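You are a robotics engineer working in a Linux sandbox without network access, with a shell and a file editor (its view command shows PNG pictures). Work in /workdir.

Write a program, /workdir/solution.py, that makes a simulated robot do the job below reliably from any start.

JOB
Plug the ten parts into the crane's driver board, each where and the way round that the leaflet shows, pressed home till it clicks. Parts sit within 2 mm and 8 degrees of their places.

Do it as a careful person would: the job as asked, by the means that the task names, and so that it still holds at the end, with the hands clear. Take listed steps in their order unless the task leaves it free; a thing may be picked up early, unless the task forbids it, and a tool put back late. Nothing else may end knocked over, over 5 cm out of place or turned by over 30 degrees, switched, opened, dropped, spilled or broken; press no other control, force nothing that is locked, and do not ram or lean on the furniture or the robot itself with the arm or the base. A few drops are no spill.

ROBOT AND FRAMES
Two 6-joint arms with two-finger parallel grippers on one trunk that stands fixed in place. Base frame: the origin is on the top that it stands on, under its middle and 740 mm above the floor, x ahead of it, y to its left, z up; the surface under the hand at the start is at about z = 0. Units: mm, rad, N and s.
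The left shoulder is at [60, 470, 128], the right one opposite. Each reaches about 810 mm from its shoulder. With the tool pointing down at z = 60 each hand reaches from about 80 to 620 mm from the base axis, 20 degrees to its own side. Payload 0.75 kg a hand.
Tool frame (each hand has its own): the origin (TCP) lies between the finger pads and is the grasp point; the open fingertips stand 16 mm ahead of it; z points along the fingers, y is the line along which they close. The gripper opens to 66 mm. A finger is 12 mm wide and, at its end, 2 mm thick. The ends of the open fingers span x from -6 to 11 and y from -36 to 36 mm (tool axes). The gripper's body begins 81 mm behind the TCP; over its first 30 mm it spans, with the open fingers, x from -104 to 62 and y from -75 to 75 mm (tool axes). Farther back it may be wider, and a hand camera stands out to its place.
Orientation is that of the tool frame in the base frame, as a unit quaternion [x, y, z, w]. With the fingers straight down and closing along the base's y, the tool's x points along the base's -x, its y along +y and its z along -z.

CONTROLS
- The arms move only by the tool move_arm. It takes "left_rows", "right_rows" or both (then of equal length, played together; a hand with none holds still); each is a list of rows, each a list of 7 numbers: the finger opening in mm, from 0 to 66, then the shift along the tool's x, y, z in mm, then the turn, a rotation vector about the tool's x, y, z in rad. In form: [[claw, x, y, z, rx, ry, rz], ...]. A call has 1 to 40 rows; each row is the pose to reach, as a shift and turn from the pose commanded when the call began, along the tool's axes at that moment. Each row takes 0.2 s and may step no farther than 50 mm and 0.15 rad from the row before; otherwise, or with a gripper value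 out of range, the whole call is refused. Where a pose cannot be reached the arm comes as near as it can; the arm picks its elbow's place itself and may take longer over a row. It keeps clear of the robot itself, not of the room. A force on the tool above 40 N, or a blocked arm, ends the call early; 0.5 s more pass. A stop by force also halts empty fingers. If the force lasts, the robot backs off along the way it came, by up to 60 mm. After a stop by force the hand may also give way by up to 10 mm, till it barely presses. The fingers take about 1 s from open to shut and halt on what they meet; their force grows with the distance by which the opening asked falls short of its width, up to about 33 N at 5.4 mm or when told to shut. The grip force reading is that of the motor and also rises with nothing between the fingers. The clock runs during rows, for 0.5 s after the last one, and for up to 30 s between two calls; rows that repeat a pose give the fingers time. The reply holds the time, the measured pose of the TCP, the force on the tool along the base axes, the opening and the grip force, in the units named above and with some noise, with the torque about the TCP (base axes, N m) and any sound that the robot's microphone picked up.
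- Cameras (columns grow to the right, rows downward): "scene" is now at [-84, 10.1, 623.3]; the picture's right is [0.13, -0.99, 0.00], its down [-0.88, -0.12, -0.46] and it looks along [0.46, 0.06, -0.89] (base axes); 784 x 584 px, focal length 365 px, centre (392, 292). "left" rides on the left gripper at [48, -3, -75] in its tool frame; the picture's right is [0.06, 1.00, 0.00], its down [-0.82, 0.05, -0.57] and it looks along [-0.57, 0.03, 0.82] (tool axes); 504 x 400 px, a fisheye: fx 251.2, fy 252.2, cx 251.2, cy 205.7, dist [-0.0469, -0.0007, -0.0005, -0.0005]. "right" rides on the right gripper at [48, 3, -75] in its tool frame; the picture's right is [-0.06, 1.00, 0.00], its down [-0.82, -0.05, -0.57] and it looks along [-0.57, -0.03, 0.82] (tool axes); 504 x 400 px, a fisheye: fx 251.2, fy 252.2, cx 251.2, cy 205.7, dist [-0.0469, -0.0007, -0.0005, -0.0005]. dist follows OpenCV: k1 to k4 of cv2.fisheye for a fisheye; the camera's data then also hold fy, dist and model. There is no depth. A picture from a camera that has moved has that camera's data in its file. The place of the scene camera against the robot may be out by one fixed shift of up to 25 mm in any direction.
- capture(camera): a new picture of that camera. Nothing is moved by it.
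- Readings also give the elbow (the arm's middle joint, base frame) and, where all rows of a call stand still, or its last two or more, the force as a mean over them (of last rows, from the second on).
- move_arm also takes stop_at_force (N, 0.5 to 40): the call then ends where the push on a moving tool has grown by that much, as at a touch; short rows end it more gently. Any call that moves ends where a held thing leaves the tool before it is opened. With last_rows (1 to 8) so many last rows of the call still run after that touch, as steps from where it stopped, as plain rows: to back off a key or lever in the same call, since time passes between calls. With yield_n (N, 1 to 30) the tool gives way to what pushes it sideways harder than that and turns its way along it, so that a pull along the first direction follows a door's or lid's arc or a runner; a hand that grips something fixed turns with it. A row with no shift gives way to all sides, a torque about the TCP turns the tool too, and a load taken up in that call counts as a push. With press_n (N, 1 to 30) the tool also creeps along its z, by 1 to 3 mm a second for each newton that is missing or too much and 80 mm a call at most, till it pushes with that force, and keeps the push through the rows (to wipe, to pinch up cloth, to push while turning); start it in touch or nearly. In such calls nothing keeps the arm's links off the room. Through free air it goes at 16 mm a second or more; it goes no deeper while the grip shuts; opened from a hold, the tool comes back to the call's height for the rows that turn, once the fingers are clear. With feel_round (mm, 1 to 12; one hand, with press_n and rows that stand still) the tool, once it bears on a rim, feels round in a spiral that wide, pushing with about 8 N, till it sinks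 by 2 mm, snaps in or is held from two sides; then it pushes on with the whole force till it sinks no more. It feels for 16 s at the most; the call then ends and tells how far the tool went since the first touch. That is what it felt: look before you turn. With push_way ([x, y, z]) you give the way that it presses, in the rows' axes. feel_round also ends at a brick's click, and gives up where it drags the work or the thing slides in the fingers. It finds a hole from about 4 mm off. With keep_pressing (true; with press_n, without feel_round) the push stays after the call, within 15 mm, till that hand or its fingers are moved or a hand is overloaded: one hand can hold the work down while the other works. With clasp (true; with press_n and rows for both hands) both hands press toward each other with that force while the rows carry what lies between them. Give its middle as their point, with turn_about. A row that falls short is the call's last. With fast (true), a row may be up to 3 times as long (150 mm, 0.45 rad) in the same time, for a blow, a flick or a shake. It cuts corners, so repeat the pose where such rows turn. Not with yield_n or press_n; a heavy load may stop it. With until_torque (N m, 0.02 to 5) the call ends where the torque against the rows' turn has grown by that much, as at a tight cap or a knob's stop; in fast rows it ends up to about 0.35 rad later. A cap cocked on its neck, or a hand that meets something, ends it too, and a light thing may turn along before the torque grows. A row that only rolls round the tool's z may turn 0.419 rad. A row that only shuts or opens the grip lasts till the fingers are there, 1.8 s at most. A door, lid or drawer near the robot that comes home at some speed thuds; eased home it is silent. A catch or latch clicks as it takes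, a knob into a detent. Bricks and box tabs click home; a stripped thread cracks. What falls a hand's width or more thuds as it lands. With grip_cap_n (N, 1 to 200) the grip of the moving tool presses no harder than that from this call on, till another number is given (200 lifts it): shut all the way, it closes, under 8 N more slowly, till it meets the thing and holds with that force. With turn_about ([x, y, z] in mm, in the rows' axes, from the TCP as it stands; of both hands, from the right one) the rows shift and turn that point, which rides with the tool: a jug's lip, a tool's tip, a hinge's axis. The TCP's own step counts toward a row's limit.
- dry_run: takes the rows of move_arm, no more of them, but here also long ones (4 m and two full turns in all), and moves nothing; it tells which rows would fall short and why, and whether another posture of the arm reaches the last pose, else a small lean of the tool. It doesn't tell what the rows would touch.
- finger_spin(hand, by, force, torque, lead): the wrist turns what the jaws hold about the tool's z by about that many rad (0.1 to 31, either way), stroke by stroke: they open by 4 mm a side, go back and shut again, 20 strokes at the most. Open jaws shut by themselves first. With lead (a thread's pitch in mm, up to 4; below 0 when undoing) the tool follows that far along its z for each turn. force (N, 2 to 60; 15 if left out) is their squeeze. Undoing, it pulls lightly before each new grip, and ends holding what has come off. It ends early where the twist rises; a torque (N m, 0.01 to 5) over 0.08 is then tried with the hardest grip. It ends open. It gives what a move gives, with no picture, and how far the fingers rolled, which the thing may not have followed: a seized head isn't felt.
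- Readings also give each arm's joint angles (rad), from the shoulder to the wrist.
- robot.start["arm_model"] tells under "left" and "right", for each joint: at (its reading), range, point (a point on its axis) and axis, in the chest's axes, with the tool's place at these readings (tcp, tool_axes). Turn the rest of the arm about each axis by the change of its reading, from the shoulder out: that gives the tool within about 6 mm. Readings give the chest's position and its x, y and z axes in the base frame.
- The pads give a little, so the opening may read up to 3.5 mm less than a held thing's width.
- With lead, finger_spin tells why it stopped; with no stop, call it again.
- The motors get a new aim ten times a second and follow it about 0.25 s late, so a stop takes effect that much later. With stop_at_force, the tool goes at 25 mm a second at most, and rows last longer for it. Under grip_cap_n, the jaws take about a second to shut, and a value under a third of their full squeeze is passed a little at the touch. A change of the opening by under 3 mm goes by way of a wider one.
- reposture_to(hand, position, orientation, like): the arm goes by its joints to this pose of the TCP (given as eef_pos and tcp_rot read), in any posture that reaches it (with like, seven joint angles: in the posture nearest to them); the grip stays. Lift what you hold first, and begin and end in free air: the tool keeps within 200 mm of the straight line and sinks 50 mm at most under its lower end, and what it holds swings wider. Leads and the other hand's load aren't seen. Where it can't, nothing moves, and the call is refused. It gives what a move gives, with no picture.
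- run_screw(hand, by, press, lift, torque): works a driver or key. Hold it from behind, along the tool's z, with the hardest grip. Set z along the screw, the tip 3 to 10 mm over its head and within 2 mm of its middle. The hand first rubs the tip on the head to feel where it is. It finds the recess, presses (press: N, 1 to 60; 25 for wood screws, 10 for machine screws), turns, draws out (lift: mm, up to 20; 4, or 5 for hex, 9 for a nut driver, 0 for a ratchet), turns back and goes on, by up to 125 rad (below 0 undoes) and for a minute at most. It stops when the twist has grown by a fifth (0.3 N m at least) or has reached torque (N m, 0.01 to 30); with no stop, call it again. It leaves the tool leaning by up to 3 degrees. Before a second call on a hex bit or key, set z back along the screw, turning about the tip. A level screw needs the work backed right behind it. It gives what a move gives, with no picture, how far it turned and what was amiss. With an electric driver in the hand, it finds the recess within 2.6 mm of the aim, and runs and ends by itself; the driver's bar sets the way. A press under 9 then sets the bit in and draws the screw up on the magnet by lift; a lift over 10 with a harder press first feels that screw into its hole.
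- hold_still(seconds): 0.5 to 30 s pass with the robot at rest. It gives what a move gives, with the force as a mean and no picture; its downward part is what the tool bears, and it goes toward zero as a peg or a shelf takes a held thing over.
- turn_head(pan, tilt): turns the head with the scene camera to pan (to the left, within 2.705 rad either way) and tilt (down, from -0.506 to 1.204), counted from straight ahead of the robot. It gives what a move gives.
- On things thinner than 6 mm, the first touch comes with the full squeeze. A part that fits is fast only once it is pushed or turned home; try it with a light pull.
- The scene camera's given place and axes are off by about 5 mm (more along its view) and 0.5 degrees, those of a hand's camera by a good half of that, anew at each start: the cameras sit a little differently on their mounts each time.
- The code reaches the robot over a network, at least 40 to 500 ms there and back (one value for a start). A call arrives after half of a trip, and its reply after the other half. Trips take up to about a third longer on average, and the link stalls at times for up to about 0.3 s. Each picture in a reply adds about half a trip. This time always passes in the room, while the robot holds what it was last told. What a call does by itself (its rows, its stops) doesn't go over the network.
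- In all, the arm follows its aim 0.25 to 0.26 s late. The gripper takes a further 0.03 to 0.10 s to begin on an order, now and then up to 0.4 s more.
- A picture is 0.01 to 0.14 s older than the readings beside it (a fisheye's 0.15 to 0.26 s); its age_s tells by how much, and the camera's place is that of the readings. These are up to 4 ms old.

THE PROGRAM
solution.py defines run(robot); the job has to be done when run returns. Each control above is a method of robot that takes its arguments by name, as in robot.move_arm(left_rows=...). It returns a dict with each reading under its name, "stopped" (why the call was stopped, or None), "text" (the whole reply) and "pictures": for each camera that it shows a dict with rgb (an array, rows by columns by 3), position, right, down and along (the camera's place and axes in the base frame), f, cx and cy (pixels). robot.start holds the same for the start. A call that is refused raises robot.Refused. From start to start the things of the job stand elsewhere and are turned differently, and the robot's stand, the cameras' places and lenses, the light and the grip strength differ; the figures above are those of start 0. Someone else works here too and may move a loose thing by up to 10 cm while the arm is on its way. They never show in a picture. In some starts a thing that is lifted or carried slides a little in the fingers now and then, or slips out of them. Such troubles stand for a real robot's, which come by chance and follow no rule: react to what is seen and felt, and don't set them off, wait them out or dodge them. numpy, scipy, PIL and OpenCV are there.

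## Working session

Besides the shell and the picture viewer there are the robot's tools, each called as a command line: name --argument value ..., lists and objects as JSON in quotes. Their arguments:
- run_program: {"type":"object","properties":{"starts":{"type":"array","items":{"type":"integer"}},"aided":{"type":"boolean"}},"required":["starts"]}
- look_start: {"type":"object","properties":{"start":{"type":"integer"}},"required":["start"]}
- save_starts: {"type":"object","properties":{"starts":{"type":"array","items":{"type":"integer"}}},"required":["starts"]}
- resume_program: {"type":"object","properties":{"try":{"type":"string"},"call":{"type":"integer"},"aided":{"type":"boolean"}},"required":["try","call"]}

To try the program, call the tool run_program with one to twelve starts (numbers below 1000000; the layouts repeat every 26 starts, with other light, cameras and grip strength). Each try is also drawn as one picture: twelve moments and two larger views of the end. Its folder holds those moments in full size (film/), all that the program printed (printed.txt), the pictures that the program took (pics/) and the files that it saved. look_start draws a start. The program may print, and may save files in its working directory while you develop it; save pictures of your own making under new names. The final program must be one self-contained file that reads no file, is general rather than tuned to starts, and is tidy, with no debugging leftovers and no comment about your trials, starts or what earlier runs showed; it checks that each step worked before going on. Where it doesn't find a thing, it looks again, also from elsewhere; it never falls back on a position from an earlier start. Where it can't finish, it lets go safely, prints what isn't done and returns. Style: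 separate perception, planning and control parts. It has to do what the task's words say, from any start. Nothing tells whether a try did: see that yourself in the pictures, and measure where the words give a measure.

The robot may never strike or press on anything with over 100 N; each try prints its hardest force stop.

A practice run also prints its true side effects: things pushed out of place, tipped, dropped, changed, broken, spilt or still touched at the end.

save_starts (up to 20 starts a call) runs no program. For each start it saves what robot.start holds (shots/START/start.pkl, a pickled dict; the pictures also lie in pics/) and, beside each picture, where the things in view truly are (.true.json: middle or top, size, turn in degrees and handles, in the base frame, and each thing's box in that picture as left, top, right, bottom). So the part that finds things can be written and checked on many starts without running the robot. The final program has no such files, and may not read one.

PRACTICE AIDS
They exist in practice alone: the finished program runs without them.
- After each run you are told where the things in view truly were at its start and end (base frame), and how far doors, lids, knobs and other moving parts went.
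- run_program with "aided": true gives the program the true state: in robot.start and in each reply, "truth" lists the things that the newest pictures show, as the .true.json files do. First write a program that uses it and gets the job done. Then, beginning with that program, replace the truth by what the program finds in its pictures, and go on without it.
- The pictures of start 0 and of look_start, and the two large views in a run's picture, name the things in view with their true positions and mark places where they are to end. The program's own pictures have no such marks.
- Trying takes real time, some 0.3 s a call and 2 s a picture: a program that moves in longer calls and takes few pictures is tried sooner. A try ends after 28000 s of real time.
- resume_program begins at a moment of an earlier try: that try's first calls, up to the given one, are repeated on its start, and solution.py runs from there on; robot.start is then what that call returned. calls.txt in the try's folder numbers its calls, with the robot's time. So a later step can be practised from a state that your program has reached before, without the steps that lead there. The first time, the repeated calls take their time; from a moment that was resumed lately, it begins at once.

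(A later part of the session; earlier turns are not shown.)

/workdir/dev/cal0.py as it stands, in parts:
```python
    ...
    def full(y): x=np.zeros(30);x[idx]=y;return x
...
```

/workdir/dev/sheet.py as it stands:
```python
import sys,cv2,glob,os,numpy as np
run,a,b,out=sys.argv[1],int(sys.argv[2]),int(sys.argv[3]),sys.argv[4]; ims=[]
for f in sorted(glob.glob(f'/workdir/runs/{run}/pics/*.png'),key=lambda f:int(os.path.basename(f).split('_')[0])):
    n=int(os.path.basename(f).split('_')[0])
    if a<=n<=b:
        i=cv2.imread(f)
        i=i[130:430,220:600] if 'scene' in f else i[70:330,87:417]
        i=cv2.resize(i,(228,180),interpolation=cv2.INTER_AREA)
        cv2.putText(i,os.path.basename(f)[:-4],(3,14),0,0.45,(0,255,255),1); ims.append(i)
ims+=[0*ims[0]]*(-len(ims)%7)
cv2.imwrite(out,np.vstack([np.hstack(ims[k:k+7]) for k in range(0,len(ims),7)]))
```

```bash
cd /workdir; for s in 152 158 160; do echo $s; ls runs/032_start$s/pics/ | grep scene.png | tr '\n' ' '; echo; done
```

```text
152
000_scene.png 003_scene.png 047_scene.png 092_scene.png 137_scene.png 174_scene.png 271_scene.png 320_scene.png 354_scene.png 390_scene.png 431_scene.png 513_scene.png 584_scene.png 
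158
000_scene.png 003_scene.png 049_scene.png 095_scene.png 166_scene.png 208_scene.png 285_scene.png 325_scene.png 411_scene.png 477_scene.png 510_scene.png 577_scene.png 645_scene.png 
160
000_scene.png 003_scene.png 048_scene.png 141_scene.png 212_scene.png 290_scene.png 327_scene.png 363_scene.png 394_scene.png 419_scene.png 472_scene.png 503_scene.png 534_scene.png 
```

```bash
cd /workdir && python3 dev/sheet.py 032_start152 92 174 /tmp/a.png && python3 dev/sheet.py 032_start158 208 325 /tmp/b.png && python3 dev/sheet.py 032_start160 394 472 /tmp/c.png && ls runs/033_start203/pics | grep scene.png | tr '\n' ' ' && python3 dev/sheet.py 033_start203 45 120 /tmp/d.png && python3 - <<'E'
import cv2,numpy as np,glob,os
ims=[cv2.imread(f'/tmp/{n}.png') for n in 'abcd']
out=np.vstack([np.vstack([i,np.full((8,i.shape[1],3),255,np.uint8)]) for i in ims])
cv2.imwrite('/tmp/e.png',out); print(out.shape)
ims=[]
for d in sorted(glob.glob('runs/03[123]_start*')):
    f=max(glob.glob(d+'/pics/*left.png'),key=lambda f:int(os.path.basename(f).split('_')[0]))
    i=cv2.resize(cv2.imread(f),(228,180),interpolation=cv2.INTER_AREA); cv2.putText(i,d[-3:],(3,14),0,0.5,(0,255,255),1); ims.append(i)
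ims+=[0*ims[0]]*(-len(ims)%7)
cv2.imwrite('/tmp/f.png',np.vstack([np.hstack(ims[k:k+7]) for k in range(0,len(ims),7)]))
E
cmp solution.py bak/final031.py && echo same; cat runs/03[123]_start*/printed.txt
```

```text
000_scene.png 004_scene.png 049_scene.png 096_scene.png 138_scene.png 210_scene.png 255_scene.png 325_scene.png 400_scene.png 475_scene.png 541_scene.png 613_scene.png 680_scene.png (2012, 1596, 3)
same
5 V: the short terminal plug is not where it was
5 V: the short terminal plug does not sit in the fingers as it should
FUSE: the flat fuse does not sit in the fingers as it should
FUSE: the flat fuse does not sit in the fingers as it should
SLEW: the amplifier module is not where it was
display: the display module gives way to the side
SERVOS: the long terminal plug does not sit in the fingers as it should
CPU: the processor module is not where it was
```

View /tmp/e.png

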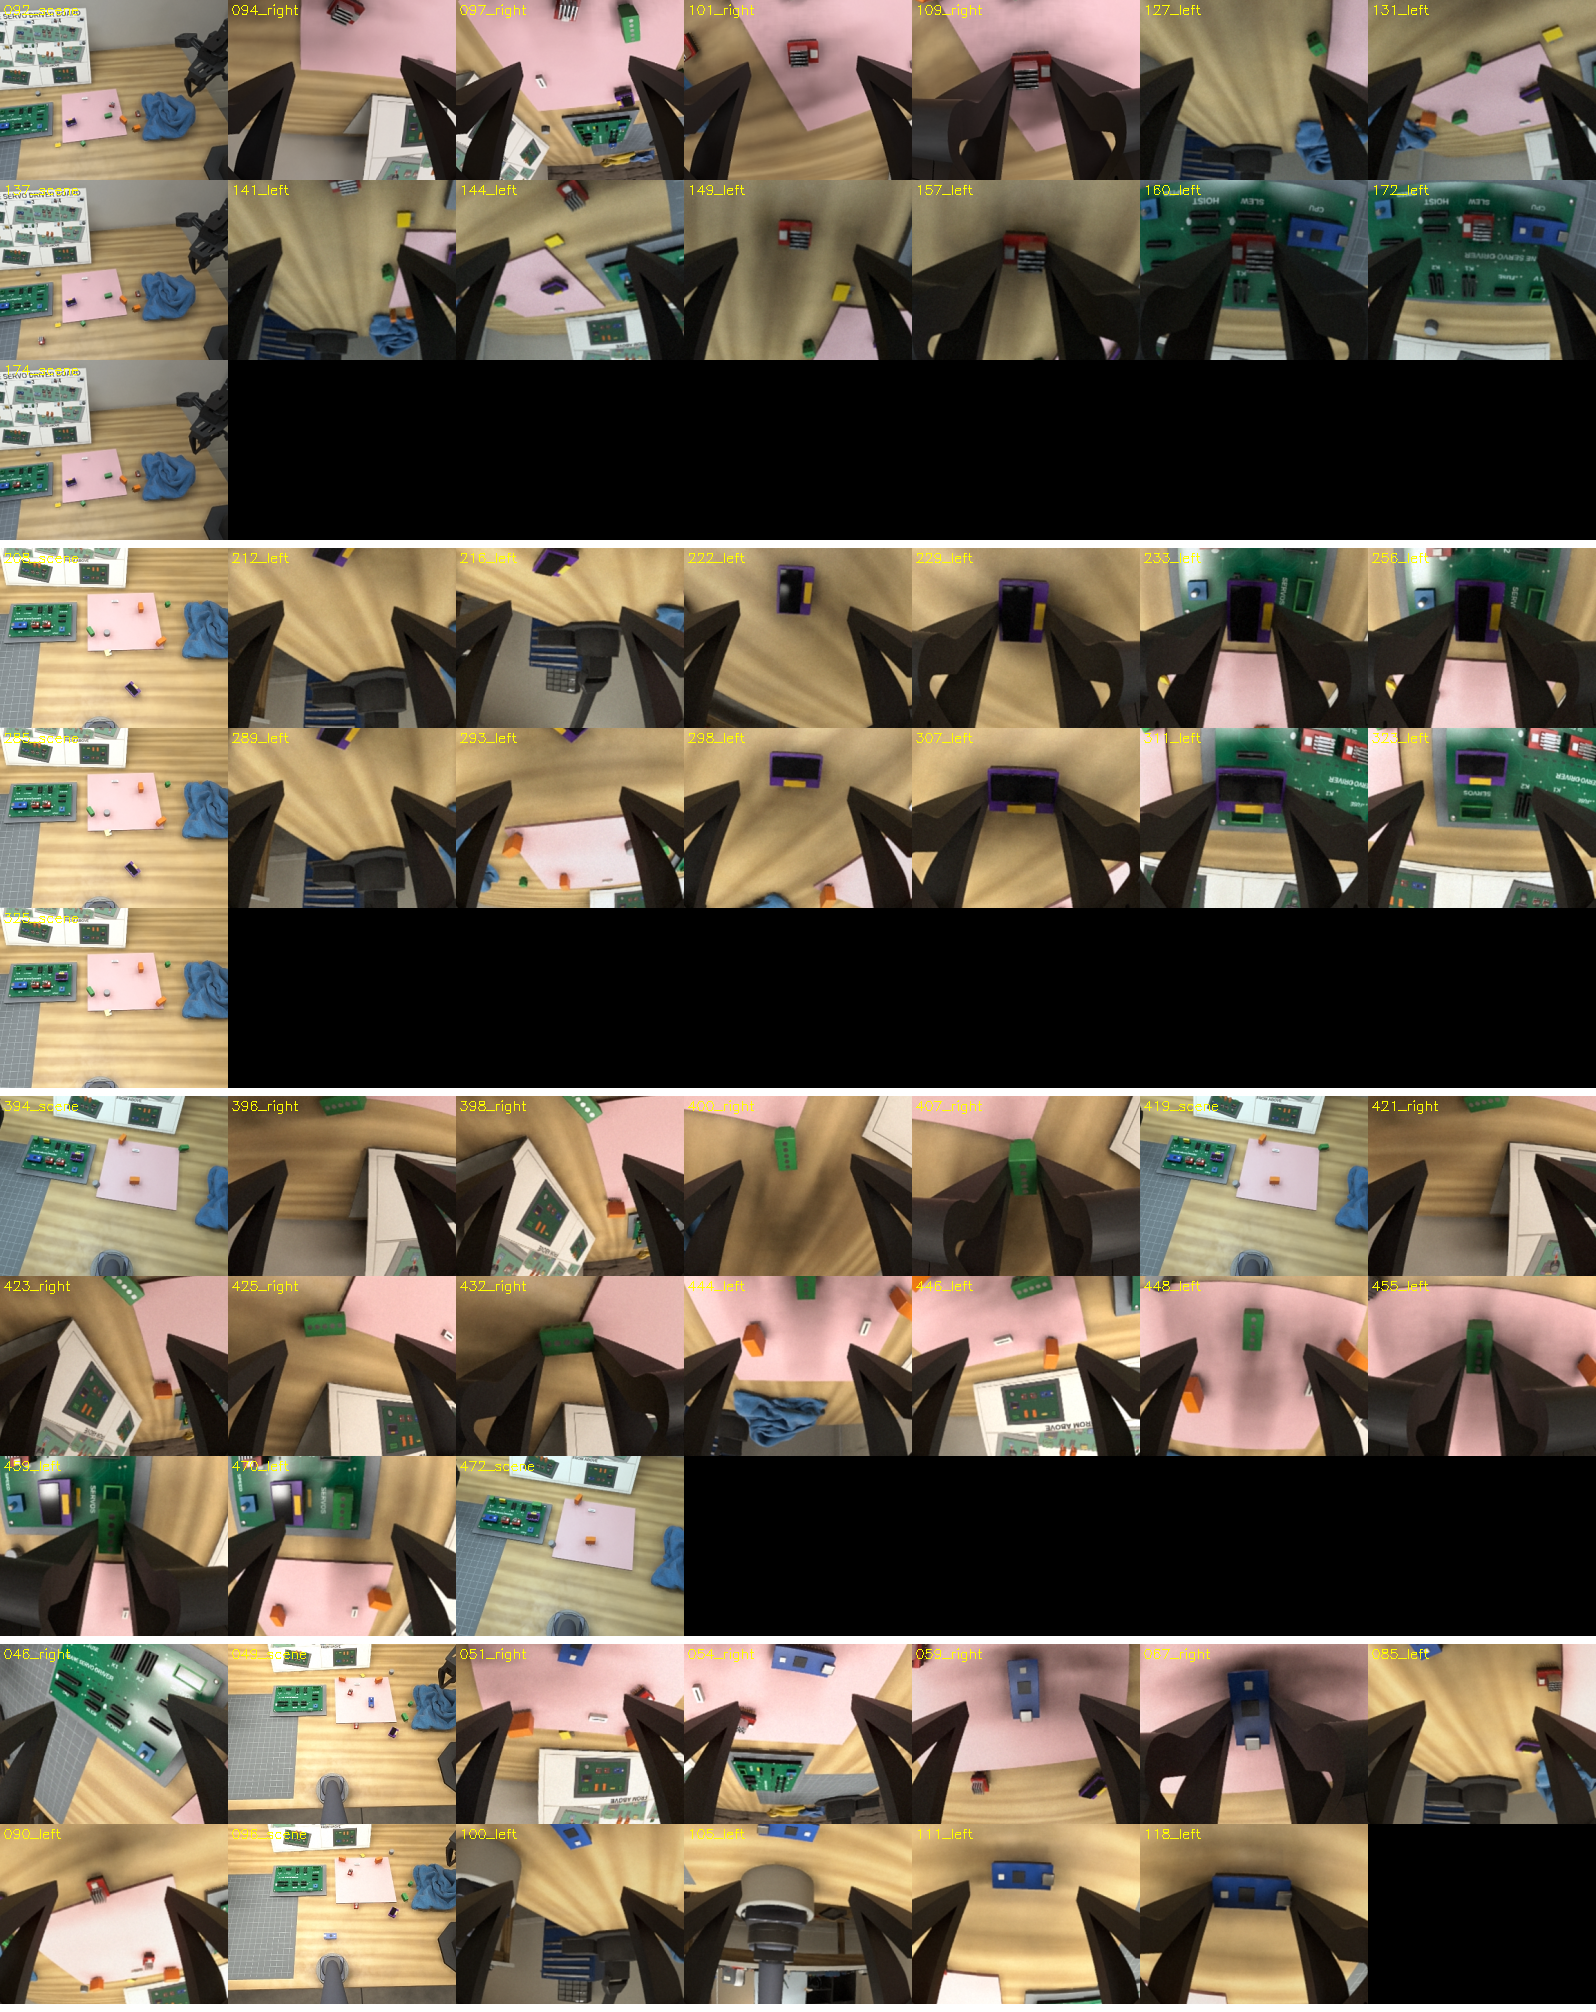

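View /tmp/f.png

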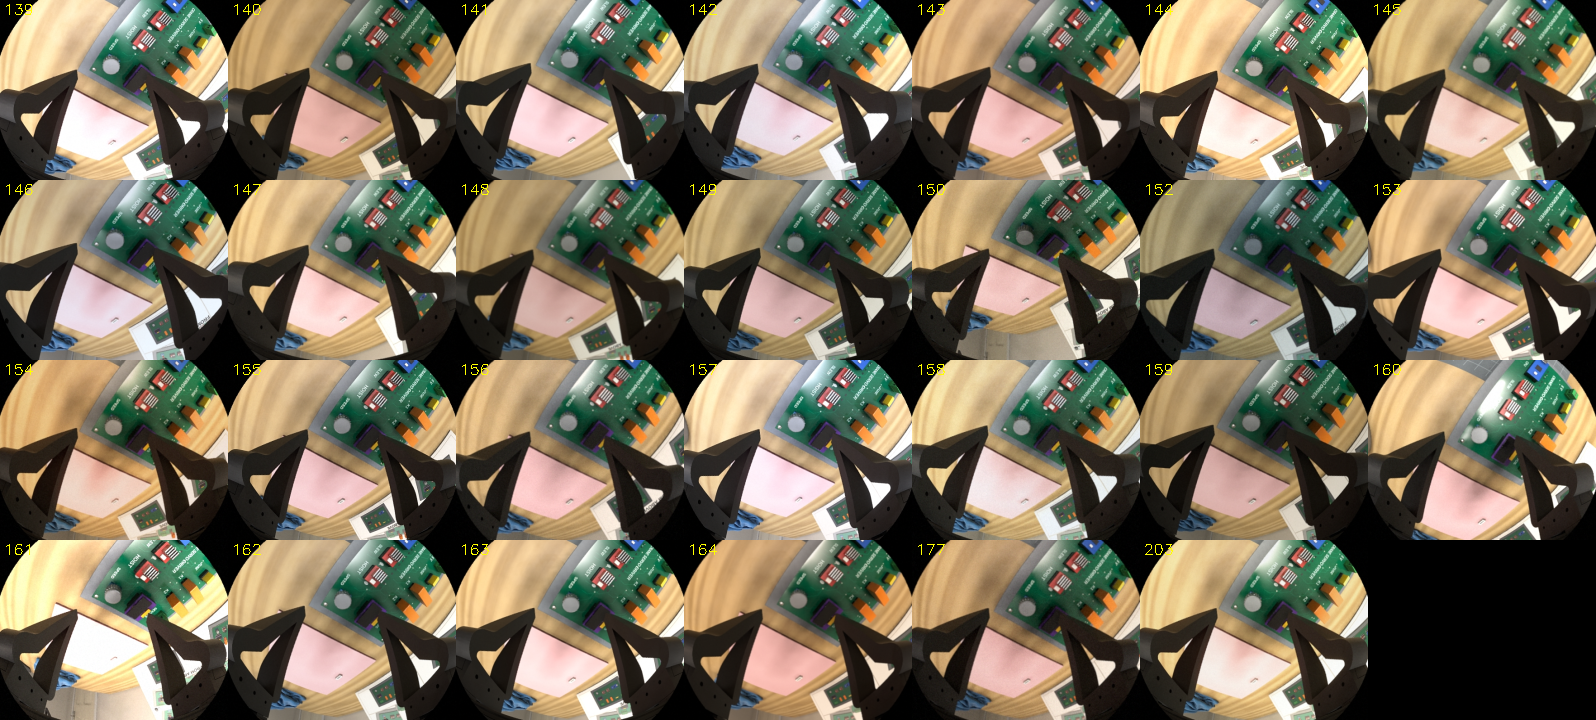

